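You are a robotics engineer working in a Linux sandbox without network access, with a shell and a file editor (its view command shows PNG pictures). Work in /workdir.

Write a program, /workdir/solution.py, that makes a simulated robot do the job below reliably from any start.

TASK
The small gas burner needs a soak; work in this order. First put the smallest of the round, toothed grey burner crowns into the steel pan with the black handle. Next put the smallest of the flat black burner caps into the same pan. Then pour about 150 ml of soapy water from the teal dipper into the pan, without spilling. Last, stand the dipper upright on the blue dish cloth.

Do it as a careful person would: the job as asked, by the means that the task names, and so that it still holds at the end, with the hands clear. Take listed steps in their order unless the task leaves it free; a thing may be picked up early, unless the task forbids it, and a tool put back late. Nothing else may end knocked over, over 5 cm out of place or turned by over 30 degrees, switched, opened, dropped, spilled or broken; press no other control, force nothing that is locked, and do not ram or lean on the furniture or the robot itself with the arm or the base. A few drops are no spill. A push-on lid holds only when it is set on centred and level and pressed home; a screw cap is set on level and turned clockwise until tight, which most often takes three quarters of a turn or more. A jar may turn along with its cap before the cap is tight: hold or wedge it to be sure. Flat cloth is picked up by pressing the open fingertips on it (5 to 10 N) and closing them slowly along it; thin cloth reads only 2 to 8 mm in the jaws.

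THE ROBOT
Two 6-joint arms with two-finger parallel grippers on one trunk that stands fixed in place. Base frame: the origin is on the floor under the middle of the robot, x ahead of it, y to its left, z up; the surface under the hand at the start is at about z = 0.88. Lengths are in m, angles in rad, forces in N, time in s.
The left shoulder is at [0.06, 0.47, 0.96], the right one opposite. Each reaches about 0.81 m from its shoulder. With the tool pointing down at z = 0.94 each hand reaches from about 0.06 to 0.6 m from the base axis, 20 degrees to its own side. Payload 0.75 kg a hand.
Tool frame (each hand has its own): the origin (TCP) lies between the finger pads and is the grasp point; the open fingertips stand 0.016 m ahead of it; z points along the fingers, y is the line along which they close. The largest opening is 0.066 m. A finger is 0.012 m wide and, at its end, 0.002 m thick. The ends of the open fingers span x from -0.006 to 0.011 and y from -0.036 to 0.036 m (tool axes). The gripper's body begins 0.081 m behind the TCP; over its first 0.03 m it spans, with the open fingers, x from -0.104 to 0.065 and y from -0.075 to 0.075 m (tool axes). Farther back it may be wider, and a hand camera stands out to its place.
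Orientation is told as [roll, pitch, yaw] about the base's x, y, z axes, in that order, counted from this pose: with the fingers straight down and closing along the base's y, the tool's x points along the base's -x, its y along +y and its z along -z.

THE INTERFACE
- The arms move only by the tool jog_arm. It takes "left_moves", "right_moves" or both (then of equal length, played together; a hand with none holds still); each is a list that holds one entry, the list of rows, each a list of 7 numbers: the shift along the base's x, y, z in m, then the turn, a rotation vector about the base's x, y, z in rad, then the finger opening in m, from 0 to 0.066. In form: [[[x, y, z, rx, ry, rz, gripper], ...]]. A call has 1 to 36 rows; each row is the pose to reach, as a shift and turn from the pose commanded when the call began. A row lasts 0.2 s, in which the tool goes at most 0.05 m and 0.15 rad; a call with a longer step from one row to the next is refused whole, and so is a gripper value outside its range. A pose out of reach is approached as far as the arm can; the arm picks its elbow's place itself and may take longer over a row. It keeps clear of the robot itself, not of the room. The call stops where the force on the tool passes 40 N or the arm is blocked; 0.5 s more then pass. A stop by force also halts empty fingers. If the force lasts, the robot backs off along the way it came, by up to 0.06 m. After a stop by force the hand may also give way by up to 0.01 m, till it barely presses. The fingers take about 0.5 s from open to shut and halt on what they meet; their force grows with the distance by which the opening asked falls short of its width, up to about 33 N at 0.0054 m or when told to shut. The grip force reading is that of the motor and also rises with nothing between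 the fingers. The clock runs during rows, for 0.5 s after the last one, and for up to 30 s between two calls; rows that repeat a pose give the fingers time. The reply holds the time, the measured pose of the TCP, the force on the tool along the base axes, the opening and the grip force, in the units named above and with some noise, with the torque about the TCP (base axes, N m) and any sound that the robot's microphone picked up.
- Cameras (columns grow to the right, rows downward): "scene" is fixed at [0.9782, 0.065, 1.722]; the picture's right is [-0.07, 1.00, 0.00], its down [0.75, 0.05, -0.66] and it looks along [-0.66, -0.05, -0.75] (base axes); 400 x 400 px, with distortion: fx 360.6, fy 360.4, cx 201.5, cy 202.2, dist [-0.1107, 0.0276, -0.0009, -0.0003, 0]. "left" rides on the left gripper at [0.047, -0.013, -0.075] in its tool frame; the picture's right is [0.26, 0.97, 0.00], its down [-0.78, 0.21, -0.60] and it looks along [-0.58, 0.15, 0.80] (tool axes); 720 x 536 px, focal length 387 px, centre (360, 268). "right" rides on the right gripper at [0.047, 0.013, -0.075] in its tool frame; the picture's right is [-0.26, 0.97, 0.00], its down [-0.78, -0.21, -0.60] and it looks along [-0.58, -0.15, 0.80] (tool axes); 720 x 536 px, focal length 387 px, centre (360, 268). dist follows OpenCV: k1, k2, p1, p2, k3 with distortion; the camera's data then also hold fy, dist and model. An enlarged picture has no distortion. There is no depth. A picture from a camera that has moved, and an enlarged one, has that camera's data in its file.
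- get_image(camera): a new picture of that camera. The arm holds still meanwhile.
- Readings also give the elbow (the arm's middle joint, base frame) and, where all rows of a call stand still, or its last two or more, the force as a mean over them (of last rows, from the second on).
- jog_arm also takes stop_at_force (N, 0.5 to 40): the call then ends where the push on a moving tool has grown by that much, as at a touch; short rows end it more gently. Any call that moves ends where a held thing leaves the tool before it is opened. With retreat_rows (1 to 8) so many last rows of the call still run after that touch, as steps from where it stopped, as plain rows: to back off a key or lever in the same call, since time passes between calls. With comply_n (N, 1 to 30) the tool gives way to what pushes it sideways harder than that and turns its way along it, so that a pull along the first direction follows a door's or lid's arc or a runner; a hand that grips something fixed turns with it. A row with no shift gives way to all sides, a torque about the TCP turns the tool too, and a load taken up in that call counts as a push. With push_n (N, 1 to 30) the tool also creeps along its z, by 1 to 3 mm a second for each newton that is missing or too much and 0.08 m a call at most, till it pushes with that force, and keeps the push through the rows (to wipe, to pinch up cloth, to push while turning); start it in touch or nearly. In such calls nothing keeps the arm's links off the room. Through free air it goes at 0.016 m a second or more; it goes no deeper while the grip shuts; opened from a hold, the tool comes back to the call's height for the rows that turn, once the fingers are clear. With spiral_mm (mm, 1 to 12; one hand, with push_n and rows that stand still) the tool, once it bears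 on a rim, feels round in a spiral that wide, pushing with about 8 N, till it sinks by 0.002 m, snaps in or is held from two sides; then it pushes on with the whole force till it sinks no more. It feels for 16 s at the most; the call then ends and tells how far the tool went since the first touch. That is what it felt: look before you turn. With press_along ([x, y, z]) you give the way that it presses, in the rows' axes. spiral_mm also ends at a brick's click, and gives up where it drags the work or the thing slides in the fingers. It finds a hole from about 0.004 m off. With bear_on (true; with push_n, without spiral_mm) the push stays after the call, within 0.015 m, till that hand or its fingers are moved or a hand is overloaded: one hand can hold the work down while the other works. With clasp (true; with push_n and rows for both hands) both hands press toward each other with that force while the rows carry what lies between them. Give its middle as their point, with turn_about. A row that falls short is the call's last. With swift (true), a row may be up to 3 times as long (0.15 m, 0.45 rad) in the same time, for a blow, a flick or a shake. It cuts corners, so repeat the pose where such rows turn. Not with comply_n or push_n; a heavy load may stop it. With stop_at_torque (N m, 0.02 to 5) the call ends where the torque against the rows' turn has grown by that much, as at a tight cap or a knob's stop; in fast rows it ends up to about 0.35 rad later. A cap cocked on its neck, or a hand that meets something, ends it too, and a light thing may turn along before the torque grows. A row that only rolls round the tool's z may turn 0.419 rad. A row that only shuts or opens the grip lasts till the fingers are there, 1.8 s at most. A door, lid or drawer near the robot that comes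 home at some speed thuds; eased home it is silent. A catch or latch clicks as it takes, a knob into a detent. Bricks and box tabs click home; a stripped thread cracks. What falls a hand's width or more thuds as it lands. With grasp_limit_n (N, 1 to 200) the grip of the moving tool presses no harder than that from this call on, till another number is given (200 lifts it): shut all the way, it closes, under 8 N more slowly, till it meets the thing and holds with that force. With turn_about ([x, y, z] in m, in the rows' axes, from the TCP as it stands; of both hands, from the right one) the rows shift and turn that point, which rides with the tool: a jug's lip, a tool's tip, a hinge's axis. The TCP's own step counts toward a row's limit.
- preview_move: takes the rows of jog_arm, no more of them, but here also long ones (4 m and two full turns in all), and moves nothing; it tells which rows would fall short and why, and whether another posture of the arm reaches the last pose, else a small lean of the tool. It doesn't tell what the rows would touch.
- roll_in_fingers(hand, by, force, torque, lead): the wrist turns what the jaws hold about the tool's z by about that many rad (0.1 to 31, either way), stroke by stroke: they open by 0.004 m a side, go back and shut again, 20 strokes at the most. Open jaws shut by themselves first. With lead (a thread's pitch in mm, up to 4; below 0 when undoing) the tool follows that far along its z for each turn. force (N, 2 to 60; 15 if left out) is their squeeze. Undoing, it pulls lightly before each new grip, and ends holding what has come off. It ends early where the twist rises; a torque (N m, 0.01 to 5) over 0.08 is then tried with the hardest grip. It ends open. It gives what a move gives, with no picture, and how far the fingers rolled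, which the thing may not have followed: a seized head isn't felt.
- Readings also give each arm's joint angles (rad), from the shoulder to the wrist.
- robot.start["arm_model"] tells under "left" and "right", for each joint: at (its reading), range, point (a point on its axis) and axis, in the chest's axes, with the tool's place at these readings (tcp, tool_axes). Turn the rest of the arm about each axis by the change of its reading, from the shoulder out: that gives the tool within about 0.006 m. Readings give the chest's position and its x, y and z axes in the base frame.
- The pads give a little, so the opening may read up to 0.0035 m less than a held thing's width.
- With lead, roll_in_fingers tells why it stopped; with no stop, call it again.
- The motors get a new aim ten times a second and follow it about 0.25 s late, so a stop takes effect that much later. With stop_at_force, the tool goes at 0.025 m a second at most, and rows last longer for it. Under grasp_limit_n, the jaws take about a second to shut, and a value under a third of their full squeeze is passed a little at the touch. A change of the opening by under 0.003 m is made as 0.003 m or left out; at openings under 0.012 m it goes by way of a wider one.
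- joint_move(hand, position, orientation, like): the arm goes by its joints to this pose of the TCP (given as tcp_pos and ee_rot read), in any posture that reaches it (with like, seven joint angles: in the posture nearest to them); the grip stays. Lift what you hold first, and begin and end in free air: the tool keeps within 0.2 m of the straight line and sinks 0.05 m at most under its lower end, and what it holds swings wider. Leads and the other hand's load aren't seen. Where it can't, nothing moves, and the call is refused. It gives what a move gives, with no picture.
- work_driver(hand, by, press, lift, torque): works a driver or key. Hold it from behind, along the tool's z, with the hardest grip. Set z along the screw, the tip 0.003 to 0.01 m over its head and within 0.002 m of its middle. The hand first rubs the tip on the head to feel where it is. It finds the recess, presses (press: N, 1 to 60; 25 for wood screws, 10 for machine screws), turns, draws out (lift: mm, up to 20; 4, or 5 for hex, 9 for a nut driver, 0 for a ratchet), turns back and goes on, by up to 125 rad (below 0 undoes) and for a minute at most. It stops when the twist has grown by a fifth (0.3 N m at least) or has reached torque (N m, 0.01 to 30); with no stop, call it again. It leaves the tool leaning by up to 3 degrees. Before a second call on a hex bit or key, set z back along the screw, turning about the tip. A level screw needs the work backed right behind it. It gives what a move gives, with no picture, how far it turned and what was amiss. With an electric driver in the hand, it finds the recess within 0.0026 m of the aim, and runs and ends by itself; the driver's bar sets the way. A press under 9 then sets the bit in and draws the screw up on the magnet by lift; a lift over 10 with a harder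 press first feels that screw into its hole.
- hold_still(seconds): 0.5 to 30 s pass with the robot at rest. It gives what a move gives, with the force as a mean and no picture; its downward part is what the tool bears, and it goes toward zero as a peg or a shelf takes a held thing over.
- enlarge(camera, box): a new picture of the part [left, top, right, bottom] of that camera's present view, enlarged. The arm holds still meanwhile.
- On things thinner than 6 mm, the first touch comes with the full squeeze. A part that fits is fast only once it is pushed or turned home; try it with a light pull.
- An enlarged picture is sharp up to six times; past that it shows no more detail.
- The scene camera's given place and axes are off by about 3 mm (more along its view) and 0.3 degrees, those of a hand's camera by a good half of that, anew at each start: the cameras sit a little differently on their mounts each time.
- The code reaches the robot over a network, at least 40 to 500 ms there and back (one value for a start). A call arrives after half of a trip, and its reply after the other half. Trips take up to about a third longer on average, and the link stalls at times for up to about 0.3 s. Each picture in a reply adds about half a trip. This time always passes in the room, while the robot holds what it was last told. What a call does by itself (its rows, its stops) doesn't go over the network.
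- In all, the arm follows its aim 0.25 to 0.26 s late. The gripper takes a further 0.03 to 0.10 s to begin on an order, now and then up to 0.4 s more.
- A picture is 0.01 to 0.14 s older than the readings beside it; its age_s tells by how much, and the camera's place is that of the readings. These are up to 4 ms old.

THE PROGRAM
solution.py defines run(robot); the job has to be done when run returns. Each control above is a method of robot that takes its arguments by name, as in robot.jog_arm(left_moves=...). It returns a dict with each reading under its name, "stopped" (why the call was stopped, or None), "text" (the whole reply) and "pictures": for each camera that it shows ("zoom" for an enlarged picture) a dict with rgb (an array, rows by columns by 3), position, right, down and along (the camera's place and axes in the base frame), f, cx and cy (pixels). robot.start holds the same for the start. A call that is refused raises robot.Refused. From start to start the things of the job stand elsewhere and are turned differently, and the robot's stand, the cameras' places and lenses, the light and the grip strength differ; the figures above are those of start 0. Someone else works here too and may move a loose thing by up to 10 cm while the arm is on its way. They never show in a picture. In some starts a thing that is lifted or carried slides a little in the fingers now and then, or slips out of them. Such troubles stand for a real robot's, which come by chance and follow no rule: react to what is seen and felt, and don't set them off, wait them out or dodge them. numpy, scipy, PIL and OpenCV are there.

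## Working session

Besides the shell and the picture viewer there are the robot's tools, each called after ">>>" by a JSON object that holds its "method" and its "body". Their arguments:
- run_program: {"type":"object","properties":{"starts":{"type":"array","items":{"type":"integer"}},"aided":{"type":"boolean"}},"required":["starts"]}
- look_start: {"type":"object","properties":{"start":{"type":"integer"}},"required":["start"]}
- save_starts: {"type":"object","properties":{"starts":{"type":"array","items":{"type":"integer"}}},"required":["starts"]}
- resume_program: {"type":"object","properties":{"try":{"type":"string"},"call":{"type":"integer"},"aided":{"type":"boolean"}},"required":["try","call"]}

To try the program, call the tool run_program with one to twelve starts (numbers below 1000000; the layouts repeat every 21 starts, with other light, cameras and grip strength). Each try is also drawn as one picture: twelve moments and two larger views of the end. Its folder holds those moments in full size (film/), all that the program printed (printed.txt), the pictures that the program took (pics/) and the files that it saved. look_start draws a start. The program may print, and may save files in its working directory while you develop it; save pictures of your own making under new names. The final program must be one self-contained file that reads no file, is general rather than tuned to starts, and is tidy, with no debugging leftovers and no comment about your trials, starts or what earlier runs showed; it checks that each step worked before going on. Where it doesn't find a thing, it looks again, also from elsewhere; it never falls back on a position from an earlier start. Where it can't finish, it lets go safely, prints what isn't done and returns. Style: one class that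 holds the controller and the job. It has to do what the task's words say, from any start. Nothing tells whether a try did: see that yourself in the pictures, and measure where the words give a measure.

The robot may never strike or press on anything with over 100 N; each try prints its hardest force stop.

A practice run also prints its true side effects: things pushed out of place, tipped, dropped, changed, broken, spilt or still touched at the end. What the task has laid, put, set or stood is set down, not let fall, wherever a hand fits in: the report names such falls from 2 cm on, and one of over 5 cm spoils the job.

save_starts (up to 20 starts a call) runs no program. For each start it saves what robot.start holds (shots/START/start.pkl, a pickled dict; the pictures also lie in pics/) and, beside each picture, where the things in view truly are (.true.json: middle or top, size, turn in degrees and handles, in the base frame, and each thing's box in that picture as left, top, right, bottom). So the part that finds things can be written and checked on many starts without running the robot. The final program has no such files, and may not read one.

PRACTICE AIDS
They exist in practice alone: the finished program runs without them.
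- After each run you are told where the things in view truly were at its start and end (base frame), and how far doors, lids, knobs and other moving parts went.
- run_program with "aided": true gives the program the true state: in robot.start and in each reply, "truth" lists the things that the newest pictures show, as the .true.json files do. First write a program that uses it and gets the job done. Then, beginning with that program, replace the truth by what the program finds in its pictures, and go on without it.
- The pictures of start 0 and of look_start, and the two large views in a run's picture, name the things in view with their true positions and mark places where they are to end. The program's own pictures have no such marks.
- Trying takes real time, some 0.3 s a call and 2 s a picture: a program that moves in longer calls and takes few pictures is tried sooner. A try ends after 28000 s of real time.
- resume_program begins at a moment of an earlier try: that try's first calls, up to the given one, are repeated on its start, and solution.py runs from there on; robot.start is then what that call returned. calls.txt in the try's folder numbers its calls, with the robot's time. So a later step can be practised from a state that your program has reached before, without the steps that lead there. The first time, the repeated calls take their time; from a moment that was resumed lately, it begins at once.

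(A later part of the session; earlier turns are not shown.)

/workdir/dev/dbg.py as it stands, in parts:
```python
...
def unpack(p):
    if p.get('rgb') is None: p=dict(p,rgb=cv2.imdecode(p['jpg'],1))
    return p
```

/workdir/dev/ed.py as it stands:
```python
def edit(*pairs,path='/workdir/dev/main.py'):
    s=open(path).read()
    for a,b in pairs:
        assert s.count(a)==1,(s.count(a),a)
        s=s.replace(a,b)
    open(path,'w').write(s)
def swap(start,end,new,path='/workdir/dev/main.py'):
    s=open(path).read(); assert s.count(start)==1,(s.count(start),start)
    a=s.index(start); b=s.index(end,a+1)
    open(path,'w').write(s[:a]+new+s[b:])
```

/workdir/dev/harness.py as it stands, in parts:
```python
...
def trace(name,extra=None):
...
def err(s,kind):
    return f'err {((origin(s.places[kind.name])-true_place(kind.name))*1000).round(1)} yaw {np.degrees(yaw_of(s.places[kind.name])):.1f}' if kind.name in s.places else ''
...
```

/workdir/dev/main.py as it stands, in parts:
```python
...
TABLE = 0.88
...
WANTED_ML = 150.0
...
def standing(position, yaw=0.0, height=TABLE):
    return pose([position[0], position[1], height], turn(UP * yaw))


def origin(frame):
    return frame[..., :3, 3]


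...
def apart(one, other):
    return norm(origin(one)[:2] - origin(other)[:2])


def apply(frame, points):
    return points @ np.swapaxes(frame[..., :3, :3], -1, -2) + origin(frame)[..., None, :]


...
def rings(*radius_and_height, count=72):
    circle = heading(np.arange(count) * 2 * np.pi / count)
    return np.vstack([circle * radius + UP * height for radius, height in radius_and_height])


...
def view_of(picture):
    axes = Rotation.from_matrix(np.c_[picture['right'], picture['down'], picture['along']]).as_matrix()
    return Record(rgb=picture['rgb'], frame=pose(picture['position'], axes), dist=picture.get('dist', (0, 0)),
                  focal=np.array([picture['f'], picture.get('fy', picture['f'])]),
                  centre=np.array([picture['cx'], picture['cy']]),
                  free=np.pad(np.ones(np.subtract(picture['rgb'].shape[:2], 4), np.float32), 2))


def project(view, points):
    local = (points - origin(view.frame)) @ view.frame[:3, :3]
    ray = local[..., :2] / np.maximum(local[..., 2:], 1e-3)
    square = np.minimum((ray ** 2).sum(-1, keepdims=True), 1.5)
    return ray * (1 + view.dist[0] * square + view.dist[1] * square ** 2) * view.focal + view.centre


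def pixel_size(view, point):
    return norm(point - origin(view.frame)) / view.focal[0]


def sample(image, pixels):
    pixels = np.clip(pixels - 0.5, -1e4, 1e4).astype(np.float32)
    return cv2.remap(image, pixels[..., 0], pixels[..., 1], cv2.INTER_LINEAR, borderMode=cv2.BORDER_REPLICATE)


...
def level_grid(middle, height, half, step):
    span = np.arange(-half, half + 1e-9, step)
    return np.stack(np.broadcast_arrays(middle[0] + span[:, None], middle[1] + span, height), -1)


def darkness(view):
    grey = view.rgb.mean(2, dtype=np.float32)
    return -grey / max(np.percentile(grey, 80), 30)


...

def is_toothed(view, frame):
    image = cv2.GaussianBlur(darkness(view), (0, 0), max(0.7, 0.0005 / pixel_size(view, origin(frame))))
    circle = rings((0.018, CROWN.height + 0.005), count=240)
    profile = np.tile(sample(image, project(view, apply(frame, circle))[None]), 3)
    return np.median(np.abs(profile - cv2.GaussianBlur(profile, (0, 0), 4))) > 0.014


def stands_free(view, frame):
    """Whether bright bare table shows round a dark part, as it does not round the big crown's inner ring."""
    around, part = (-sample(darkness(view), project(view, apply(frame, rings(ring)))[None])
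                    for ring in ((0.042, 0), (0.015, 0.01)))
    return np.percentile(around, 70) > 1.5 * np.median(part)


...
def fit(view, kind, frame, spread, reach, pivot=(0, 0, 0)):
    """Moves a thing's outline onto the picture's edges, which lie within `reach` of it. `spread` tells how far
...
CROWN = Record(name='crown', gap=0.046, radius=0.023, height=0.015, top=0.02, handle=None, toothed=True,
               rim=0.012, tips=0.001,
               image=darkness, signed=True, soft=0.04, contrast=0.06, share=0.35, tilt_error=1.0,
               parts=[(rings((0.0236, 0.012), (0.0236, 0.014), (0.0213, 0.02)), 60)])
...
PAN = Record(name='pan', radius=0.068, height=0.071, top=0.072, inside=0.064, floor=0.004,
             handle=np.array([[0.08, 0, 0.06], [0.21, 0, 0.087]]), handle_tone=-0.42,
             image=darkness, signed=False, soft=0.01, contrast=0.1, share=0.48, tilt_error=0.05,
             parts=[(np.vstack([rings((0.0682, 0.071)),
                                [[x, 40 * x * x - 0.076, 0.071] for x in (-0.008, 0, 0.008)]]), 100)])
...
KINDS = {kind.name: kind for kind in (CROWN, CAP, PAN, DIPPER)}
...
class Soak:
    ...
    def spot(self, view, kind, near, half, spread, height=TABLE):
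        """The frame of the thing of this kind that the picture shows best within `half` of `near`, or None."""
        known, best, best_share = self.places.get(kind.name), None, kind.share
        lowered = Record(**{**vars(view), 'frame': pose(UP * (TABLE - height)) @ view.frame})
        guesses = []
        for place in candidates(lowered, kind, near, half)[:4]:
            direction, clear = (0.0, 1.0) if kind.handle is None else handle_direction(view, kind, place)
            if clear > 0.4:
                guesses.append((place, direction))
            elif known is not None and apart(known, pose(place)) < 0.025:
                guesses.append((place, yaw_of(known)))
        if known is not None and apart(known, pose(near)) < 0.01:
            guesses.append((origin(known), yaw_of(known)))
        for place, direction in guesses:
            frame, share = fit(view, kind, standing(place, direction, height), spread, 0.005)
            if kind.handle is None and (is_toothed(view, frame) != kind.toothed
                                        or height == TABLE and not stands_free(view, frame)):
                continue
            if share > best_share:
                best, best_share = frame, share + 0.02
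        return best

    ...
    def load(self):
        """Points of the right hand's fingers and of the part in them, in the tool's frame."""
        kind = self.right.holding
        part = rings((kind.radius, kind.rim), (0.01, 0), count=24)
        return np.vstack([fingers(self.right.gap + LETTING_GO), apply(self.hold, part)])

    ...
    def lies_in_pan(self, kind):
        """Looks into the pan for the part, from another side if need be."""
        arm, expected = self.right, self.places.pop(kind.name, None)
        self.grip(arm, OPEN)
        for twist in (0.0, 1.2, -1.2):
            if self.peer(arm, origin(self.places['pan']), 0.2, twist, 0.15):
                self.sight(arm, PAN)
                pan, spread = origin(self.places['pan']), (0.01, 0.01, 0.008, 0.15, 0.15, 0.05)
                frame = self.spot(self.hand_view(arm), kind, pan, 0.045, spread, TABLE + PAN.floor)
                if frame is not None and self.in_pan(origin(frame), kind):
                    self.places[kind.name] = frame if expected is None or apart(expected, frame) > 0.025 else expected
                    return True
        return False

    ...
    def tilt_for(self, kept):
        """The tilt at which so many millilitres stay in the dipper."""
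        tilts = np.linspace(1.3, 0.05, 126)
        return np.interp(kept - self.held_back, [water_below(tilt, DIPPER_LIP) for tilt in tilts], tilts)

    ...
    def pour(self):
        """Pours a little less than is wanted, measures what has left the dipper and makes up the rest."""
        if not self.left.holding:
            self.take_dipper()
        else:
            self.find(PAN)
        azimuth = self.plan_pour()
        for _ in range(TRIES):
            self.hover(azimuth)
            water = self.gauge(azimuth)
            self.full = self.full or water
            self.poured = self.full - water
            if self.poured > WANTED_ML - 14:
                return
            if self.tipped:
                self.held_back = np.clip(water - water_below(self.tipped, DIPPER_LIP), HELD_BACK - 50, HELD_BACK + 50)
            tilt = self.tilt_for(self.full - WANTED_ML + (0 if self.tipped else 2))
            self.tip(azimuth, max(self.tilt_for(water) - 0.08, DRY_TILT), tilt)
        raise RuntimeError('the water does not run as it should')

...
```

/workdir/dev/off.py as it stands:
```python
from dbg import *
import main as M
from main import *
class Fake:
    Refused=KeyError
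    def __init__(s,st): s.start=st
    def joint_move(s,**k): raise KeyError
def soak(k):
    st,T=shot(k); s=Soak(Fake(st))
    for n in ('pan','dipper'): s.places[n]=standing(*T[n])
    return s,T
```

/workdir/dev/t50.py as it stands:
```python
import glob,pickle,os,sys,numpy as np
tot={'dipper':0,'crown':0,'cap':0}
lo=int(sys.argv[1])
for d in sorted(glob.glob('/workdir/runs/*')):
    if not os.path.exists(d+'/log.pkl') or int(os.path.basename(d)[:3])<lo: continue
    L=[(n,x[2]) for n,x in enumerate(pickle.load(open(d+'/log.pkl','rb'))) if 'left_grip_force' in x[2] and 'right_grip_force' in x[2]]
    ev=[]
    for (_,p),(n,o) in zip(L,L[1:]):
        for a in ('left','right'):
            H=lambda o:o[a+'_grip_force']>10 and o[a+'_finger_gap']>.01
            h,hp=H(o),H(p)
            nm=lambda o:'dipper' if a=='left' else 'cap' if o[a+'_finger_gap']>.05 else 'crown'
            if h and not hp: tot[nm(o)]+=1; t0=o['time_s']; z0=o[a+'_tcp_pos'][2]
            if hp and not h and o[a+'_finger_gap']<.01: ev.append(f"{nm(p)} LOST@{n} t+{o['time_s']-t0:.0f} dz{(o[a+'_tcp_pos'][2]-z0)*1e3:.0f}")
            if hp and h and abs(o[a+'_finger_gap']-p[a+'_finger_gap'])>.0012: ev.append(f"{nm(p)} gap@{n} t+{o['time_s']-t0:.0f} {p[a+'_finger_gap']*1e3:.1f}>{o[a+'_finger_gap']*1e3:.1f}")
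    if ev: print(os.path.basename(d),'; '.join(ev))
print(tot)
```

```bash
cd /workdir/dev; cat > t57.py <<'E'
from off import *
import glob,re,sys
from multiprocessing import Pool
def rough(view,frame,kind):
    size=pixel_size(view,origin(frame)); image=darkness(view)
    fine=np.abs(cv2.GaussianBlur(image,(0,0),max(.7,.0005/size))-cv2.GaussianBlur(image,(0,0),max(2.1,.0015/size)))
    disc=rings(*[(r,kind.top) for r in (.004,.008,.012,.015,.018)])
    v=sample(fine,project(view,apply(frame,disc))[None])[0]
    return np.median(v),np.percentile(v,75),v.mean()
def one(d):
    L=pickle.load(open(d+'/log.pkl','rb')); F=pickle.load(open(d+'/fits.pkl','rb')); out=[]; V={}
    for f in F:
        if f[1] in('cap','crown') and f[5]>KINDS[f[1]].share:
            n=f[0]; cam=list(L[n][2]['pictures'])[0]
            if n not in V: V[n]=view_of(unpack(L[n][2]['pictures'][cam]))
            v=V[n]; v.frame=f[2]; inpan=f[3][2,3]>.883
            out.append((d[-12:],n,f[1],cam,inpan,is_toothed(v,f[4]),inpan or stands_free(v,f[4]),f[5],*rough(v,f[4],KINDS[f[1]]),origin(f[4])))
    return out
if __name__=='__main__':
    R=sum(Pool(8).map(one,sorted(sum([glob.glob(f'/workdir/runs/{p}*') for p in sys.argv[1:]],[]))),[]); pickle.dump(R,open('/tmp/rough.pkl','wb'))
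    for kind in('cap','crown'):
        for cam,inpan in(('zoom',0),('right',0),('right',1)):
            for t in (0,1):
                r=[x for x in R if x[2]==kind and x[3]==cam and x[4]==inpan and x[5]==t and x[6]]
                if r: print(kind,cam,'pan' if inpan else 'table','toothed' if t else 'smooth',len(r),*[np.percentile([x[c] for x in r],[0,5,50,95,100]).round(3) for c in(8,10)])
E
python t57.py 026 029 030 032 035
```

```text
cap zoom table smooth 193 [0.001 0.002 0.003 0.005 0.006] [0.002 0.002 0.006 0.011 0.012]
cap right table smooth 826 [0.001 0.001 0.002 0.005 0.062] [0.001 0.002 0.004 0.006 0.069]
cap right table toothed 42 [0.019 0.025 0.039 0.05  0.053] [0.026 0.034 0.047 0.059 0.061]
cap right pan smooth 70 [0.001 0.002 0.003 0.037 0.04 ] [0.002 0.002 0.005 0.044 0.05 ]
cap right pan toothed 55 [0.031 0.034 0.045 0.052 0.058] [0.037 0.041 0.053 0.064 0.067]
crown zoom table smooth 49 [0.002 0.002 0.003 0.024 0.036] [0.003 0.003 0.008 0.036 0.048]
crown zoom table toothed 181 [0.024 0.037 0.048 0.058 0.064] [0.036 0.046 0.057 0.066 0.074]
crown right table smooth 100 [0.001 0.002 0.003 0.006 0.01 ] [0.003 0.003 0.005 0.011 0.017]
crown right table toothed 360 [0.026 0.03  0.035 0.041 0.048] [0.033 0.037 0.043 0.05  0.054]
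crown right pan toothed 56 [0.035 0.037 0.047 0.055 0.057] [0.04  0.044 0.055 0.064 0.065]
```

```bash
cd /workdir/dev; python - <<'E'
from ed import *
swap("def is_toothed(view, frame):","def stands_free",'''def is_toothed(view, kind, frame):
    """Whether the part's top is patterned all over, as a crown's is and a cap's is not."""
    blur = max(0.7, 0.0005 / pixel_size(view, origin(frame)))
    fine, coarse = (cv2.GaussianBlur(darkness(view), (0, 0), width) for width in (blur, 3 * blur))
    top = apply(frame, rings(*[(radius, kind.top) for radius in (0.004, 0.008, 0.012, 0.015, 0.018)]))
    return np.median(sample(np.abs(fine - coarse), project(view, top)[None])) > 0.014


''')
edit(("is_toothed(view, frame) != kind.toothed","is_toothed(view, kind, frame) != kind.toothed"),
("tilt = self.tilt_for(self.full - WANTED_ML + (0 if self.tipped else 2))","tilt = self.tilt_for(self.full - WANTED_ML + 3)"))
E
cat > t58.py <<'E'
from off import *
import glob,re,sys
np.set_printoptions(precision=0,suppress=True,linewidth=220)
E=[]
for d in sorted(sum([glob.glob(f'/workdir/runs/{p}*') for p in sys.argv[1:]],[])):
    L=pickle.load(open(d+'/log.pkl','rb')); F=pickle.load(open(d+'/fits.pkl','rb')); T=open(d+'/trace.txt').read()
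    m=re.findall(r'\[\d+-(\d+) t\d+ c[\d.]+\] lies_in_pan\(crown\) -> True err \[(.*?)\]',T)
    if not m: continue
    n=int(m[-1][0]); err=np.array(m[-1][1].split(),float)
    t=[t for t in L[n][2].get('truth',[]) if t['name']=='small burner crown']
    v=view_of(unpack(L[n][2]['pictures']['right'])); fs=[f for f in F if f[0]==n]; v.frame=fs[0][2]; f=max(fs,key=lambda f:f[5])
    g=re.findall(r'plan_setting\(crown\) -> <\[(.*?)\]',T)[-1]; true=np.array(t[0]['centre']) if t else np.array(g.split(),float)
    loose=origin(f[4]); tight,sh=fit(v,CROWN,f[3],(.01,.01,.002,.02,.02,.05),.005)
    cells=level_grid(loose,TABLE+.004+.017,.014,.0005); im=cv2.GaussianBlur(sample(darkness(v),project(v,cells)),(0,0),4); hole=cells.reshape(-1,3)[im.argmax()]
    r=[err[:2],(loose-true)[:2]*1e3,(origin(tight)-true)[:2]*1e3,(hole-true)[:2]*1e3,(origin(f[3])-true)[:2]*1e3]
    if t: E.append(r)
    print(d[-12:],t and t[0]['tilt'],'exp %s loose %s tight %s hole %s ring %s'%tuple(r),f'{sh:.2f}')
E=np.array(E); np.set_printoptions(precision=1); print(E.mean(0),E.std(0))
E
python t58.py 024 026 027 035
```

```text
/024_start40 0 exp [ 4. -1.] loose [ 2. -2.] tight [ 4. -1.] hole [ 4. -0.] ring [ 3. -1.] 0.82
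/024_start48 0 exp [6. 3.] loose [ 5. -0.] tight [ 1. -3.] hole [6. 3.] ring [6. 1.] 0.57
/024_start51 0 exp [8. 3.] loose [7. 2.] tight [10.  4.] hole [10.  5.] ring [8. 3.] 0.88
/024_start52 0 exp [ 2. -3.] loose [-2. -6.] tight [ 0. -4.] hole [ 12. -20.] ring [-1. -6.] 0.83
/024_start55 0 exp [-9. 14.] loose [-5.  9.] tight [-5.  9.] hole [-5. 10.] ring [-6.  8.] 0.70
/026_start55 0 exp [-10.   6.] loose [-8.  6.] tight [-10.   3.] hole [-5.  8.] ring [-8.  6.] 0.57
/026_start58 0 exp [10.  5.] loose [ 8. -2.] tight [11. -0.] hole [11.  1.] ring [10. -2.] 0.73
/026_start59 0 exp [-5. -1.] loose [-7. -3.] tight [-8. -5.] hole [-4. -2.] ring [-7. -5.] 0.58
/026_start60 0 exp [-5. 16.] loose [-7.  2.] tight [-7.  0.] hole [-3.  5.] ring [-6.  1.] 0.55
/026_start61 0 exp [1. 0.] loose [-2. -1.] tight [-0.  1.] hole [1. 2.] ring [-1. -0.] 0.83
/026_start62 0 exp [ 2. -2.] loose [-5. -4.] tight [-2. -1.] hole [-0. -1.] ring [-2. -4.] 0.88
/026_start63 0 exp [-4. -6.] loose [-3. -0.] tight [-1.  1.] hole [0. 3.] ring [-2.  2.] 0.93
/026_start64 0 exp [-7.  9.] loose [-8.  5.] tight [-4.  5.] hole [-4.  6.] ring [-5.  4.] 0.83
/026_start65 0 exp [-9. -2.] loose [-11.  -2.] tight [-12.  -4.] hole [-8.  2.] ring [-11.  -2.] 0.52
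/026_start66 0 exp [-2.  8.] loose [-5.  4.] tight [-2.  6.] hole [-1.  6.] ring [-3.  3.] 0.88
/026_start67 0 exp [-3. -4.] loose [-1. -5.] tight [ 1. -4.] hole [ 1. -3.] ring [ 1. -6.] 0.80
/026_start68 0 exp [ 9. -0.] loose [ 5. -3.] tight [ 6. -4.] hole [11.  0.] ring [ 8. -2.] 0.58
/027_start58 0 exp [13. -0.] loose [ 8. -3.] tight [ 7. -5.] hole [11.  0.] ring [ 9. -3.] 0.50
/027_start62 0 exp [-2. -5.] loose [-6. -5.] tight [-2. -2.] hole [-1. -1.] ring [-2. -2.] 0.85
/027_start63 0 exp [-2. -3.] loose [-3.  0.] tight [-1.  2.] hole [0. 3.] ring [-1.  2.] 0.82
/027_start67 0 exp [-1. -4.] loose [-2. -7.] tight [ 2. -4.] hole [ 3. -4.] ring [ 1. -6.] 0.87
035_start130 [] exp [nan nan] loose [-2. -2.] tight [1. 1.] hole [1. 1.] ring [ 1. -2.] 0.82
035_start131 [] exp [nan nan] loose [-4. -0.] tight [-1.  2.] hole [-0.  3.] ring [-2.  1.] 0.88
035_start132 [] exp [nan nan] loose [-1. -0.] tight [3. 1.] hole [2. 2.] ring [ 1. -0.] 0.68
035_start133 [] exp [nan nan] loose [-2. -2.] tight [ 1. -1.] hole [ 2. -0.] ring [-1. -3.] 0.87
035_start134 [] exp [nan nan] loose [-4.  3.] tight [-6. -1.] hole [-2.  4.] ring [-4.  1.] 0.52
035_start135 [] exp [nan nan] loose [-4. -4.] tight [-6. -7.] hole [-2. -2.] ring [-5. -5.] 0.55
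035_start136 [] exp [nan nan] loose [-1. -3.] tight [ 3. -1.] hole [ 4. -1.] ring [ 2. -3.] 0.87
035_start137 [] exp [nan nan] loose [-1. -1.] tight [2. 2.] hole [2. 3.] ring [ 1. -1.] 0.75
035_start138 [] exp [nan nan] loose [2. 1.] tight [3. 2.] hole [3. 3.] ring [2. 0.] 0.73
035_start139 [] exp [nan nan] loose [ -2. -15.] tight [ -6. -14.] hole [ -2. -10.] ring [ -5. -12.] 0.57
035_start140 [] exp [nan nan] loose [-4. -3.] tight [-6. -6.] hole [-1. -1.] ring [-4. -3.] 0.52
035_start141 [] exp [nan nan] loose [ 2. -1.] tight [1. 0.] hole [6. 7.] ring [-2. -2.] 0.52
[[-0.2  1.6]
 [-1.9 -0.7]
 [-0.6 -0.3]
 [ 1.9  1.1]
 [-0.3 -0.4]] [[6.4 6. ]
 [5.6 4. ]
 [5.8 3.9]
 [6.  5.8]
 [5.7 3.8]]
```

```bash
cd /workdir/dev; python - <<'E'
from ed import *
edit(("""                    self.places[kind.name] = frame if expected is None or apart(expected, frame) > 0.025 else expected
""","""                    seen = standing(origin(frame), height=TABLE + PAN.floor)
                    self.places[kind.name] = seen if expected is None or apart(expected, seen) > 0.008 else expected
"""))
E
python - <<'E'
import pickle,numpy as np
R=pickle.load(open('/tmp/rough.pkl','rb'))
print([(x[0],x[1],round(float(x[8]),3),round(x[7],2)) for x in R if x[2]=='cap' and x[4] and not x[5] and x[8]>.008])
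print([(x[0],x[1],round(float(x[8]),3),round(x[7],2)) for x in R if x[2]=='crown' and x[3]=='zoom' and not x[5] and x[6] and x[8]>.008])
print([(x[0],x[1],round(float(x[8]),3),round(x[7],2)) for x in R if x[2]=='cap' and not x[4] and not x[5] and x[6] and x[8]>.008])
E
cat main.py harness.py > ../solution.py
```

```text
[('/026_start58', 85, 0.031, np.float64(0.58)), ('/026_start63', 81, 0.035, np.float64(0.57)), ('/026_start67', 208, 0.031, np.float64(0.65)), ('029_start100', 79, 0.037, np.float64(0.63)), ('029_start102', 100, 0.026, np.float64(0.6)), ('029_start103', 94, 0.029, np.float64(0.57)), ('029_start110', 95, 0.034, np.float64(0.65)), ('030_start113', 87, 0.038, np.float64(0.58)), ('030_start115', 116, 0.032, np.float64(0.6)), ('030_start117', 81, 0.029, np.float64(0.6)), ('030_start121', 96, 0.034, np.float64(0.63)), ('032_start110', 100, 0.035, np.float64(0.67)), ('032_start111', 88, 0.04, np.float64(0.57)), ('032_start115', 91, 0.035, np.float64(0.57)), ('/032_start48', 125, 0.039, np.float64(0.6)), ('035_start130', 86, 0.027, np.float64(0.62)), ('035_start131', 86, 0.029, np.float64(0.65)), ('035_start134', 82, 0.036, np.float64(0.63))]
[('029_start105', 27, 0.019, np.float64(0.56)), ('030_start114', 14, 0.027, np.float64(0.73)), ('030_start114', 26, 0.027, np.float64(0.62)), ('035_start138', 16, 0.036, np.float64(0.43))]
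[('/026_start58', 22, 0.047, np.float64(0.56)), ('/026_start59', 17, 0.061, np.float64(0.61)), ('/026_start59', 19, 0.06, np.float64(0.63)), ('/026_start65', 108, 0.041, np.float64(0.72)), ('/026_start67', 17, 0.046, np.float64(0.68)), ('/026_start67', 19, 0.049, np.float64(0.65)), ('029_start100', 17, 0.049, np.float64(0.7)), ('029_start100', 19, 0.047, np.float64(0.63)), ('029_start101', 18, 0.049, np.float64(0.67)), ('029_start109', 17, 0.052, np.float64(0.7)), ('029_start109', 19, 0.05, np.float64(0.63)), ('030_start113', 19, 0.062, np.float64(0.67)), ('030_start120', 19, 0.046, np.float64(0.64)), ('030_start121', 16, 0.048, np.float64(0.7)), ('030_start121', 18, 0.043, np.float64(0.7)), ('030_start122', 19, 0.039, np.float64(0.65)), ('032_start101', 18, 0.05, np.float64(0.68)), ('032_start120', 19, 0.048, np.float64(0.66)), ('035_start130', 19, 0.04, np.float64(0.62)), ('035_start134', 21, 0.05, np.float64(0.64)), ('035_start141', 20, 0.051, np.float64(0.67))]
```

>>> {"method": "run_program", "body": {"starts": [142,143,144,145,146,147,148,149,150,151,152,153]}}

```text
start 142: the program ran to its end; ended at 344 s after 171 calls; force stops 0; side effects: none; picture: runs/036_start142/film.png
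truly, at the start (base frame, m): small burner crown middle [0.453, -0.209, 0.89], turned -130.0 degrees; milk pan middle [0.362, 0.016, 0.929], turned 170.0 degrees; small burner cap middle [0.369, -0.238, 0.882], turned -103.0 degrees; water dipper middle [0.352, 0.355, 0.925], turned 74.0 degrees; dish cloth middle [0.628, 0.163, 0.881], its own corners [[0.521, 0.259, 0.881], [0.529, 0.063, 0.881], [0.728, 0.07, 0.881], [0.72, 0.267, 0.881]], 100% lying open
truly, at the end (base frame, m): small burner crown middle [0.438, 0.001, 0.897], turned 89.0 degrees; milk pan middle [0.361, 0.015, 0.929], turned 170.0 degrees; small burner cap middle [0.449, 0.03, 0.897], turned 114.0 degrees; water dipper middle [0.577, 0.201, 0.926], turned 151.0 degrees; dish cloth middle [0.628, 0.163, 0.881], its own corners [[0.522, 0.259, 0.881], [0.529, 0.063, 0.881], [0.728, 0.069, 0.881], [0.719, 0.266, 0.881]], 100% lying open; wok burner ring middle [0.615, -0.478, 0.883], turned -90.0 degrees
truly, parts that move: top drawer slides from 0 (shut) to 475 (open) mm: 0 at the start, 0 to 0 on the way, 0 at the end
Done; about 146 ml were poured.

start 143: the program ran to its end; ended at 471 s after 211 calls; force stops 0; side effects: none; picture: runs/036_start143/film.png
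truly, at the start (base frame, m): small burner crown middle [0.388, -0.215, 0.89], turned -24.0 degrees; milk pan middle [0.515, -0.064, 0.929], turned 0.0 degrees; small burner cap middle [0.373, -0.299, 0.882], turned -135.0 degrees; water dipper middle [0.365, 0.203, 0.925], turned -68.0 degrees; dish cloth middle [0.628, 0.113, 0.881], its own corners [[0.521, 0.209, 0.881], [0.529, 0.013, 0.881], [0.728, 0.02, 0.881], [0.72, 0.217, 0.881]], 100% lying open
truly, at the end (base frame, m): small burner crown middle [0.445, -0.057, 0.897], turned -150.0 degrees; milk pan middle [0.515, -0.064, 0.929], turned 0.0 degrees; small burner cap middle [0.434, -0.026, 0.896], turned 110.0 degrees; water dipper middle [0.575, 0.153, 0.926], turned 149.0 degrees; dish cloth middle [0.628, 0.113, 0.881], its own corners [[0.522, 0.21, 0.881], [0.529, 0.013, 0.881], [0.728, 0.02, 0.881], [0.72, 0.217, 0.881]], 100% lying open; wok burner ring middle [0.615, -0.528, 0.883], turned -90.0 degrees
truly, parts that move: top drawer slides from 0 (shut) to 475 (open) mm: 0 at the start, 0 to 0 on the way, 0 at the end
Trying again: the crown slipped out of the hand.
Trying again: the crown is not where it was.
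Done; about 148 ml were poured.

start 144: the program ran to its end; ended at 367 s after 178 calls; force stops 0; side effects: none; picture: runs/036_start144/film.png
truly, at the start (base frame, m): small burner crown middle [0.363, -0.237, 0.89], turned 178.0 degrees; milk pan middle [0.515, -0.014, 0.929], turned 0.0 degrees; small burner cap middle [0.439, -0.207, 0.882], turned 169.0 degrees; water dipper middle [0.335, 0.309, 0.925], turned 54.0 degrees; dish cloth middle [0.628, 0.163, 0.881], its own corners [[0.521, 0.259, 0.881], [0.529, 0.063, 0.881], [0.728, 0.07, 0.881], [0.72, 0.267, 0.881]], 100% lying open
truly, at the end (base frame, m): small burner crown middle [0.445, -0.014, 0.897], turned 57.0 degrees; milk pan middle [0.516, -0.013, 0.929], turned 5.0 degrees; small burner cap middle [0.474, -0.004, 0.897], turned 9.0 degrees; water dipper middle [0.575, 0.201, 0.926], turned 152.0 degrees; dish cloth middle [0.628, 0.163, 0.881], its own corners [[0.522, 0.259, 0.881], [0.529, 0.063, 0.881], [0.728, 0.07, 0.881], [0.72, 0.267, 0.881]], 100% lying open; wok burner ring middle [0.615, -0.478, 0.883], turned -90.0 degrees
truly, parts that move: top drawer slides from 0 (shut) to 475 (open) mm: 0 at the start, 0 to 0 on the way, 0 at the end
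Done; about 152 ml were poured.

start 145: the program ran to its end; ended at 351 s after 163 calls; force stops 0; side effects: none; picture: runs/036_start145/film.png
truly, at the start (base frame, m): small burner crown middle [0.375, -0.166, 0.89], turned -5.0 degrees; milk pan middle [0.515, -0.014, 0.929], turned 0.0 degrees; small burner cap middle [0.491, -0.159, 0.882], turned 55.0 degrees; water dipper middle [0.341, 0.243, 0.925], turned -105.0 degrees; dish cloth middle [0.628, 0.163, 0.881], its own corners [[0.521, 0.259, 0.881], [0.529, 0.063, 0.881], [0.728, 0.07, 0.881], [0.72, 0.267, 0.881]], 100% lying open
truly, at the end (base frame, m): small burner crown middle [0.443, -0.01, 0.897], turned -118.0 degrees; milk pan middle [0.515, -0.014, 0.929], turned 0.0 degrees; water dipper middle [0.576, 0.202, 0.926], turned 149.0 degrees; dish cloth middle [0.628, 0.163, 0.881], its own corners [[0.522, 0.259, 0.881], [0.529, 0.063, 0.881], [0.728, 0.07, 0.881], [0.72, 0.267, 0.881]], 100% lying open; wok burner ring middle [0.615, -0.478, 0.883], turned -90.0 degrees
truly, parts that move: top drawer slides from 0 (shut) to 475 (open) mm: 0 at the start, 0 to 0 on the way, 0 at the end
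Done; about 139 ml were poured.

start 146: the program ran to its end; ended at 428 s after 171 calls; force stops 2, the hardest at 40 N; side effects: none; picture: runs/036_start146/film.png
truly, at the start (base frame, m): small burner crown middle [0.426, -0.32, 0.89], turned 122.0 degrees; milk pan middle [0.482, -0.081, 0.929], turned 3.0 degrees; small burner cap middle [0.403, -0.22, 0.882], turned -134.0 degrees; water dipper middle [0.427, 0.167, 0.925], turned -93.0 degrees; dish cloth middle [0.628, 0.113, 0.881], its own corners [[0.521, 0.209, 0.881], [0.529, 0.013, 0.881], [0.728, 0.02, 0.881], [0.72, 0.217, 0.881]], 100% lying open; washing up bowl middle [0.685, 0.505, 0.955], turned 0.0 degrees
truly, at the end (base frame, m): small burner crown middle [0.403, -0.074, 0.897], turned -35.0 degrees; milk pan middle [0.476, -0.079, 0.929], turned 2.0 degrees; small burner cap middle [0.402, -0.043, 0.897], turned 166.0 degrees; water dipper middle [0.577, 0.154, 0.926], turned 149.0 degrees; dish cloth middle [0.628, 0.113, 0.881], its own corners [[0.521, 0.209, 0.881], [0.529, 0.013, 0.881], [0.728, 0.02, 0.881], [0.72, 0.217, 0.881]], 100% lying open; wok burner ring middle [0.615, -0.528, 0.883], turned -90.0 degrees
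Trying again: the cap is not where it was.
Done; about 164 ml were poured.

start 147: the program ran to its end; ended at 354 s after 159 calls; force stops 0; side effects: none; picture: runs/036_start147/film.png
truly, at the start (base frame, m): small burner crown middle [0.314, -0.317, 0.89], turned 63.0 degrees; milk pan middle [0.342, -0.009, 0.929], turned -171.0 degrees; small burner cap middle [0.344, -0.175, 0.882], turned -70.0 degrees; water dipper middle [0.38, 0.265, 0.925], turned 96.0 degrees; dish cloth middle [0.628, 0.113, 0.881], its own corners [[0.521, 0.21, 0.881], [0.529, 0.013, 0.881], [0.728, 0.02, 0.881], [0.72, 0.217, 0.881]], 100% lying open
truly, at the end (base frame, m): small burner crown middle [0.414, 0.004, 0.897], turned -75.0 degrees; milk pan middle [0.341, -0.008, 0.929], turned -172.0 degrees; small burner cap middle [0.442, 0.023, 0.896], turned 161.0 degrees; water dipper middle [0.576, 0.149, 0.926], turned 152.0 degrees; dish cloth middle [0.629, 0.112, 0.881], its own corners [[0.525, 0.21, 0.881], [0.53, 0.013, 0.881], [0.728, 0.018, 0.881], [0.722, 0.215, 0.881]], 100% lying open; wok burner ring middle [0.615, -0.528, 0.883], turned -90.0 degrees
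truly, parts that move: top drawer slides from 0 (shut) to 475 (open) mm: 0 at the start, 0 to 0 on the way, 0 at the end
Done; about 144 ml were poured.

start 148: the program ran to its end; ended at 365 s after 157 calls; force stops 0; side effects: cap small was dropped, not set down; small burner cap was let fall 5 cm into its place; picture: runs/036_start148/film.png
truly, at the start (base frame, m): small burner crown middle [0.343, -0.26, 0.89], turned -119.0 degrees; milk pan middle [0.515, -0.064, 0.929], turned 0.0 degrees; small burner cap middle [0.465, -0.196, 0.882], turned 151.0 degrees; water dipper middle [0.33, 0.219, 0.925], turned -104.0 degrees; dish cloth middle [0.628, 0.113, 0.881], its own corners [[0.521, 0.209, 0.881], [0.529, 0.013, 0.881], [0.728, 0.02, 0.881], [0.72, 0.217, 0.881]], 100% lying open
truly, at the end (base frame, m): small burner crown middle [0.436, -0.064, 0.897], turned 95.0 degrees; milk pan middle [0.515, -0.064, 0.929], turned 0.0 degrees; small burner cap middle [0.445, -0.026, 0.895], turned 86.0 degrees; water dipper middle [0.578, 0.154, 0.926], turned 150.0 degrees; dish cloth middle [0.628, 0.113, 0.881], its own corners [[0.522, 0.209, 0.881], [0.529, 0.013, 0.881], [0.728, 0.02, 0.881], [0.72, 0.216, 0.881]], 100% lying open; wok burner ring middle [0.615, -0.528, 0.883], turned -90.0 degrees
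truly, parts that move: top drawer slides from 0 (shut) to 475 (open) mm: 0 at the start, 0 to 0 on the way, 0 at the end
Trying again: the cap slipped out of the hand.
Done; about 152 ml were poured.

start 149: the program ran to its end; ended at 325 s after 153 calls; force stops 0; side effects: none; picture: runs/036_start149/film.png
truly, at the start (base frame, m): small burner crown middle [0.28, -0.223, 0.89], turned -93.0 degrees; milk pan middle [0.515, -0.064, 0.929], turned 0.0 degrees; small burner cap middle [0.443, -0.236, 0.882], turned 179.0 degrees; water dipper middle [0.322, 0.261, 0.925], turned 97.0 degrees; dish cloth middle [0.628, 0.113, 0.881], its own corners [[0.521, 0.209, 0.881], [0.529, 0.013, 0.881], [0.728, 0.02, 0.881], [0.72, 0.217, 0.881]], 100% lying open
truly, at the end (base frame, m): small burner crown middle [0.44, -0.063, 0.897], turned 114.0 degrees; milk pan middle [0.515, -0.064, 0.929], turned 0.0 degrees; small burner cap middle [0.456, -0.03, 0.895], turned 61.0 degrees; water dipper middle [0.576, 0.15, 0.926], turned 153.0 degrees; dish cloth middle [0.628, 0.112, 0.881], its own corners [[0.523, 0.208, 0.881], [0.529, 0.013, 0.881], [0.728, 0.018, 0.881], [0.72, 0.215, 0.881]], 100% lying open; wok burner ring middle [0.615, -0.528, 0.883], turned -90.0 degrees
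truly, parts that move: top drawer slides from 0 (shut) to 475 (open) mm: 0 at the start, 0 to 0 on the way, 0 at the end
Done; about 145 ml were poured.

start 150: the program ran to its end; ended at 363 s after 172 calls; force stops 0; side effects: none; picture: runs/036_start150/film.png
truly, at the start (base frame, m): small burner crown middle [0.26, -0.129, 0.89], turned -133.0 degrees; milk pan middle [0.515, -0.064, 0.929], turned 0.0 degrees; small burner cap middle [0.392, -0.267, 0.882], turned -164.0 degrees; water dipper middle [0.322, 0.182, 0.925], turned -99.0 degrees; dish cloth middle [0.628, 0.113, 0.881], its own corners [[0.521, 0.209, 0.881], [0.529, 0.013, 0.881], [0.728, 0.02, 0.881], [0.72, 0.217, 0.881]], 100% lying open
truly, at the end (base frame, m): small burner crown middle [0.44, -0.062, 0.897], turned -15.0 degrees; milk pan middle [0.515, -0.064, 0.929], turned 0.0 degrees; small burner cap middle [0.473, -0.048, 0.896], turned 35.0 degrees; water dipper middle [0.576, 0.148, 0.926], turned 152.0 degrees; dish cloth middle [0.628, 0.113, 0.881], its own corners [[0.523, 0.21, 0.881], [0.529, 0.013, 0.881], [0.728, 0.019, 0.881], [0.72, 0.217, 0.881]], 100% lying open; wok burner ring middle [0.615, -0.528, 0.883], turned -90.0 degrees
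truly, parts that move: top drawer slides from 0 (shut) to 475 (open) mm: 0 at the start, 0 to 0 on the way, 0 at the end
Trying again: the cap is not where it was.
Done; about 140 ml were poured.

start 151: the program ran to its end; ended at 371 s after 172 calls; force stops 0; side effects: none; picture: runs/036_start151/film.png
truly, at the start (base frame, m): small burner crown middle [0.473, -0.207, 0.89], turned -62.0 degrees; milk pan middle [0.353, -0.044, 0.929], turned -170.0 degrees; small burner cap middle [0.4, -0.295, 0.882], turned 19.0 degrees; water dipper middle [0.362, 0.16, 0.925], turned -177.0 degrees; dish cloth middle [0.628, 0.113, 0.881], its own corners [[0.521, 0.209, 0.881], [0.529, 0.013, 0.881], [0.728, 0.02, 0.881], [0.72, 0.217, 0.881]], 100% lying open; washing up bowl middle [0.685, 0.505, 0.955], turned 0.0 degrees
truly, at the end (base frame, m): small burner crown middle [0.433, -0.027, 0.897], turned 168.0 degrees; milk pan middle [0.353, -0.044, 0.929], turned -170.0 degrees; water dipper middle [0.574, 0.15, 0.926], turned 152.0 degrees; dish cloth middle [0.628, 0.113, 0.881], its own corners [[0.521, 0.209, 0.881], [0.529, 0.013, 0.881], [0.728, 0.02, 0.881], [0.72, 0.217, 0.881]], 100% lying open; wok burner ring middle [0.615, -0.528, 0.883], turned -90.0 degrees
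Done; about 147 ml were poured.

start 152: the program ran to its end; ended at 399 s after 183 calls; force stops 0; side effects: none; picture: runs/036_start152/film.png
truly, at the start (base frame, m): small burner crown middle [0.282, -0.1, 0.89], turned 178.0 degrees; milk pan middle [0.515, -0.064, 0.929], turned 0.0 degrees; small burner cap middle [0.402, -0.304, 0.882], turned -47.0 degrees; water dipper middle [0.316, 0.274, 0.925], turned 77.0 degrees; dish cloth middle [0.628, 0.113, 0.881], its own corners [[0.521, 0.209, 0.881], [0.529, 0.013, 0.881], [0.728, 0.02, 0.881], [0.72, 0.217, 0.881]], 100% lying open
truly, at the end (base frame, m): small burner crown middle [0.439, -0.053, 0.897], turned -90.0 degrees; milk pan middle [0.514, -0.064, 0.929], turned 0.0 degrees; small burner cap middle [0.474, -0.059, 0.896], turned 105.0 degrees; water dipper middle [0.574, 0.151, 0.926], turned 152.0 degrees; dish cloth middle [0.628, 0.113, 0.881], its own corners [[0.521, 0.209, 0.881], [0.529, 0.013, 0.881], [0.728, 0.02, 0.881], [0.72, 0.217, 0.881]], 100% lying open; wok burner ring middle [0.615, -0.528, 0.883], turned -90.0 degrees
truly, parts that move: top drawer slides from 0 (shut) to 475 (open) mm: 0 at the start, 0 to 0 on the way, 0 at the end
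Trying again: the crown is not where it was.
Done; about 152 ml were poured.

start 153: the program ran to its end; ended at 355 s after 162 calls; force stops 0; side effects: none; picture: runs/036_start153/film.png
truly, at the start (base frame, m): small burner crown middle [0.343, -0.082, 0.89], turned -143.0 degrees; milk pan middle [0.515, 0.037, 0.929], turned 0.0 degrees; small burner cap middle [0.479, -0.231, 0.882], turned 126.0 degrees; water dipper middle [0.347, 0.298, 0.925], turned -11.0 degrees; dish cloth middle [0.628, 0.213, 0.881], its own corners [[0.521, 0.31, 0.881], [0.529, 0.113, 0.881], [0.728, 0.12, 0.881], [0.72, 0.317, 0.881]], 100% lying open; wok burner ring middle [0.615, -0.428, 0.883], turned -90.0 degrees
truly, at the end (base frame, m): small burner crown middle [0.44, 0.05, 0.897], turned -77.0 degrees; milk pan middle [0.514, 0.036, 0.929], turned 0.0 degrees; small burner cap middle [0.47, 0.052, 0.897], turned -3.0 degrees; water dipper middle [0.575, 0.25, 0.926], turned 151.0 degrees; dish cloth middle [0.628, 0.213, 0.881], its own corners [[0.523, 0.31, 0.881], [0.529, 0.113, 0.881], [0.727, 0.119, 0.881], [0.72, 0.316, 0.881]], 100% lying open; wok burner ring middle [0.615, -0.428, 0.883], turned -90.0 degrees
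truly, parts that move: top drawer slides from 0 (shut) to 475 (open) mm: 0 at the start, 0 to 0 on the way, 0 at the end
Done; about 140 ml were poured.
```

```bash
cd /workdir/dev; python t50.py 36; python t55.py 036; echo; grep -B3 -A3 "passed its limit" ../runs/036_start146/trace.txt | grep -v " fit " | sed 's/  */ /g' | cut -c1-200; echo; for k in 144 146; do grep -E "look_for\(pan|set_in_pan|carry\(|tip\(|plan_setting" ../runs/036_start$k/trace.txt | sed -E 's/  */ /g; s/ c[0-9.]+\]/]/; s/-> True err \[nan nan nan\]//' | cut -c1-100; echo; done
```

```text
036_start143 crown LOST@40 t+2 dz26
036_start148 cap LOST@72 t+12 dz51
{'dipper': 12, 'crown': 13, 'cap': 12}
036_start143 40 stopped in row 6 (ri gap 0.0462 pan moved [-0.  0.] F [0.4, 0.8, -1.7] stop r,z [159.  29.]
   r [156. 156. 156. 157. 157. 157.]
   z [23. 31. 40. 44. 44. 44.]
036_start148 72 stopped in row 15 (r gap 0.0526 pan moved [ 0. -0.] F [-2.6, -1.8, -1.5] stop r,z [12. 51.]
   r [139. 135. 130. 125. 110.  89.  67.  43.  21.   4.  11.  12.  12.  12.]
   z [40. 48. 61. 79. 73. 77. 82. 82. 81. 71. 57. 44. 34. 31.]

 [75-75 t177 c0.0] move(right, <[ 0.3192 -0.2346 0.9089] y135 l14.3>, 0.3, 0.0012) -> None miss [ 0.5 -0.4 -0.3] [-0.1 -0.2 0.1] F [1.1, 1.6, 5.0] m 1.01
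 [76-76 t179 c0.0] move(right, <[ 0.3192 -0.2346 0.8929] y135 l14.3>, 0.3) -> None miss [ 0.4 -0.3 5.1] [ 0.4 -0. 0. ] F [1.2, -2.0, 16.4] m 0.99
 [77-77 t181 c0.0] move(right, <[ 0.3192 -0.2346 0.8929] y135 l14.3>, 0.3) -> None miss [0.6 0. 4.8] [ 0.3 -0.2 0. ] F [1.0, -6.4, 26.9] m 0.99
 >> 78 stopped in row 1 (right hand): the force on the tool passed its limit at 40 N (the readings are from after the stop); the commanded pose is now the measured one ['stops so far: 1, the hardest a
 [78-78 t182 c0.0] grip(right, 0) -> None gap 0.0619 F [-1.8, -0.4, -0.6] z 0.8984
 >> 79 None ['stops so far: 1, the hardest at 40 N']
 [79-79 t184] follow at [ 0.3223 -0.2319 0.926 ] miss [2.8 1.7 2.6] q3 1.93 gap 0.0526
--
 [115-115 t285 c0.6] watch_dipper() -> None D <[0.4347 0.2216 0.8804] y-92 l0.0> gap 0.0185
 >> 116 stopped in row 5 (left hand): the force on the tool passed its limit at 40 N (the readings are from after the stop); the commanded pose is now the measured one ['stops so far: 2, the hardest a
 >> 117 None ['stops so far: 2, the hardest at 40 N']
 >> 118 None ['stops so far: 2, the hardest at 40 N']
 [116-118 t298 c0.0] move(left, <[0.4079 0.1457 0.9616] y-92 l28.9>, 0.15, 0.006) -> None miss [0.1 0. 0.1] [-0.1 0.1 0. ] F [22.1, -24.2, -2.3] m 0.14

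 [11-11 t13] look_for(pan, [ 0.434 -0.008 0.951], 0.068)  yaw 5.1
 [27-27 t48] look_for(pan, [ 0.4329 -0.01 0.8799], 0.02)  yaw -1.6
 [40-39 t68] plan_setting(crown) -> <[ 0.4364 -0.0084 0.9061] y66 l12.9> 
 [42-42 t78] look_for(pan, [ 0.4354 -0.0106 0.88 ], 0.12)  yaw -6.9
 [40-50 t97] set_in_pan(crown) -> None 
 [57-57 t114] look_for(pan, [ 0.4329 -0.0145 0.8799], 0.02)  yaw -3.1
 [71-70 t136] plan_setting(cap) -> <[ 0.4576 -0.0043 0.9218] y20 l17.2> 
 [73-73 t148] look_for(pan, [ 0.4356 -0.0158 0.88 ], 0.12)  yaw -2.8
 [71-78 t162] set_in_pan(cap) -> None 
 [90-90 t195] look_for(pan, [ 0.436 -0.0149 0.8803], 0.02)  yaw 6.4
 [112-112 t236] look_for(pan, [ 0.4356 -0.0156 0.88 ], 0.12)  yaw -3.0
 [114-114 t242] look_for(pan, [ 0.4356 -0.0156 0.88 ], 0.12)  yaw -2.6
 [116-116 t247] look_for(pan, [ 0.4356 -0.0156 0.88 ], 0.12)  yaw 1.7
 [118-118 t250] look_for(pan, [ 0.4356 -0.0156 0.88 ], 0.12)  yaw 0.3
 [112-119 t255] carry(<[ 0.3663 -0.0556 0.972 ] y120 l0.0>) -> None D <[ 0.3667 -0.0545 0.9718] y120
 [122-122 t257] look_for(pan, [ 0.4356 -0.0156 0.88 ], 0.12)  yaw 5.5
 [128-128 t266] look_for(pan, [ 0.4356 -0.0156 0.88 ], 0.12)  yaw 7.6
 [125-135 t293] tip(0.5236, 0.3125, 0.5288) -> None tipped 29.76
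 [138-138 t294] look_for(pan, [ 0.4356 -0.0156 0.88 ], 0.12)  yaw 5.7
 [144-144 t304] look_for(pan, [ 0.4356 -0.0156 0.88 ], 0.12)  yaw 5.9
 [141-150 t326] tip(0.5236, 0.4394, 0.5432) -> None tipped 31.06
 [153-153 t328] look_for(pan, [ 0.4356 -0.0156 0.88 ], 0.12)  yaw 5.3
 [157-157 t331] look_for(pan, [ 0.4356 -0.0156 0.88 ], 0.12)  yaw 5.6
 [159-159 t335] look_for(pan, [ 0.4356 -0.0156 0.88 ], 0.12)  yaw 5.1
 [161-161 t337] look_for(pan, [ 0.4356 -0.0156 0.88 ], 0.12)  yaw 4.3
 [163-163 t339] look_for(pan, [ 0.4356 -0.0156 0.88 ], 0.12)  yaw 5.6
 [157-164 t347] carry(<[0.624 0.164 0.93 ] y150 l0.0>) -> None D <[0.6225 0.1641 0.9272] y150 l0.2> 

 [11-11 t9] look_for(pan, [ 0.404 -0.094 0.951], 0.068)  yaw -3.0
 [26-26 t51] look_for(pan, [ 0.405 -0.0937 0.8816], 0.02)  yaw 3.4
 [39-38 t76] plan_setting(crown) -> <[ 0.4043 -0.0913 0.9046] y33 l8.6> 
 [41-41 t88] look_for(pan, [ 0.4043 -0.0914 0.88 ], 0.12)  yaw 4.1
 [39-46 t104] set_in_pan(crown) -> None 
 [53-53 t124] look_for(pan, [ 0.4019 -0.0909 0.881 ], 0.02)  yaw 1.8
 [66-66 t157] look_for(pan, [ 0.4004 -0.0882 0.88 ], 0.02)  yaw 1.5
 [80-79 t184] plan_setting(cap) -> <[ 0.406 -0.0649 0.9238] y78 l17.2> 
 [81-81 t190] look_for(pan, [ 0.4001 -0.0901 0.88 ], 0.12)  yaw 1.1
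 [80-86 t206] set_in_pan(cap) -> None 
 [94-94 t229] look_for(pan, [ 0.3985 -0.0892 0.8812], 0.02)  yaw -0.2
 [120-120 t298] look_for(pan, [ 0.3978 -0.0891 0.88 ], 0.12)  yaw -2.8
 [123-123 t312] look_for(pan, [ 0.3978 -0.0891 0.88 ], 0.12)  yaw -1.4
 [126-126 t324] look_for(pan, [ 0.3978 -0.0891 0.88 ], 0.12)  yaw 3.9
 [128-128 t328] look_for(pan, [ 0.3978 -0.0891 0.88 ], 0.12)  yaw -1.7
 [120-129 t333] carry(<[ 0.3286 -0.1291 0.972 ] y120 l0.0>) -> None D <[ 0.3297 -0.1303 0.9726] y121
 [132-132 t336] look_for(pan, [ 0.3978 -0.0891 0.88 ], 0.12)  yaw 5.6
 [138-138 t347] look_for(pan, [ 0.3978 -0.0891 0.88 ], 0.12)  yaw -0.6
 [135-145 t377] tip(0.5236, 0.3232, 0.5393) -> None tipped 31.41
 [148-148 t380] look_for(pan, [ 0.3978 -0.0891 0.88 ], 0.12)  yaw 0.7
 [152-152 t384] look_for(pan, [ 0.3978 -0.0891 0.88 ], 0.12)  yaw 0.2
 [154-154 t391] look_for(pan, [ 0.3978 -0.0891 0.88 ], 0.12)  yaw 1.8
 [156-156 t394] look_for(pan, [ 0.3978 -0.0891 0.88 ], 0.12)  yaw 1.9
 [152-157 t402] carry(<[0.628 0.104 0.93 ] y150 l0.0>) -> None D <[0.6278 0.1053 0.9281] y150 l0.1> 
```

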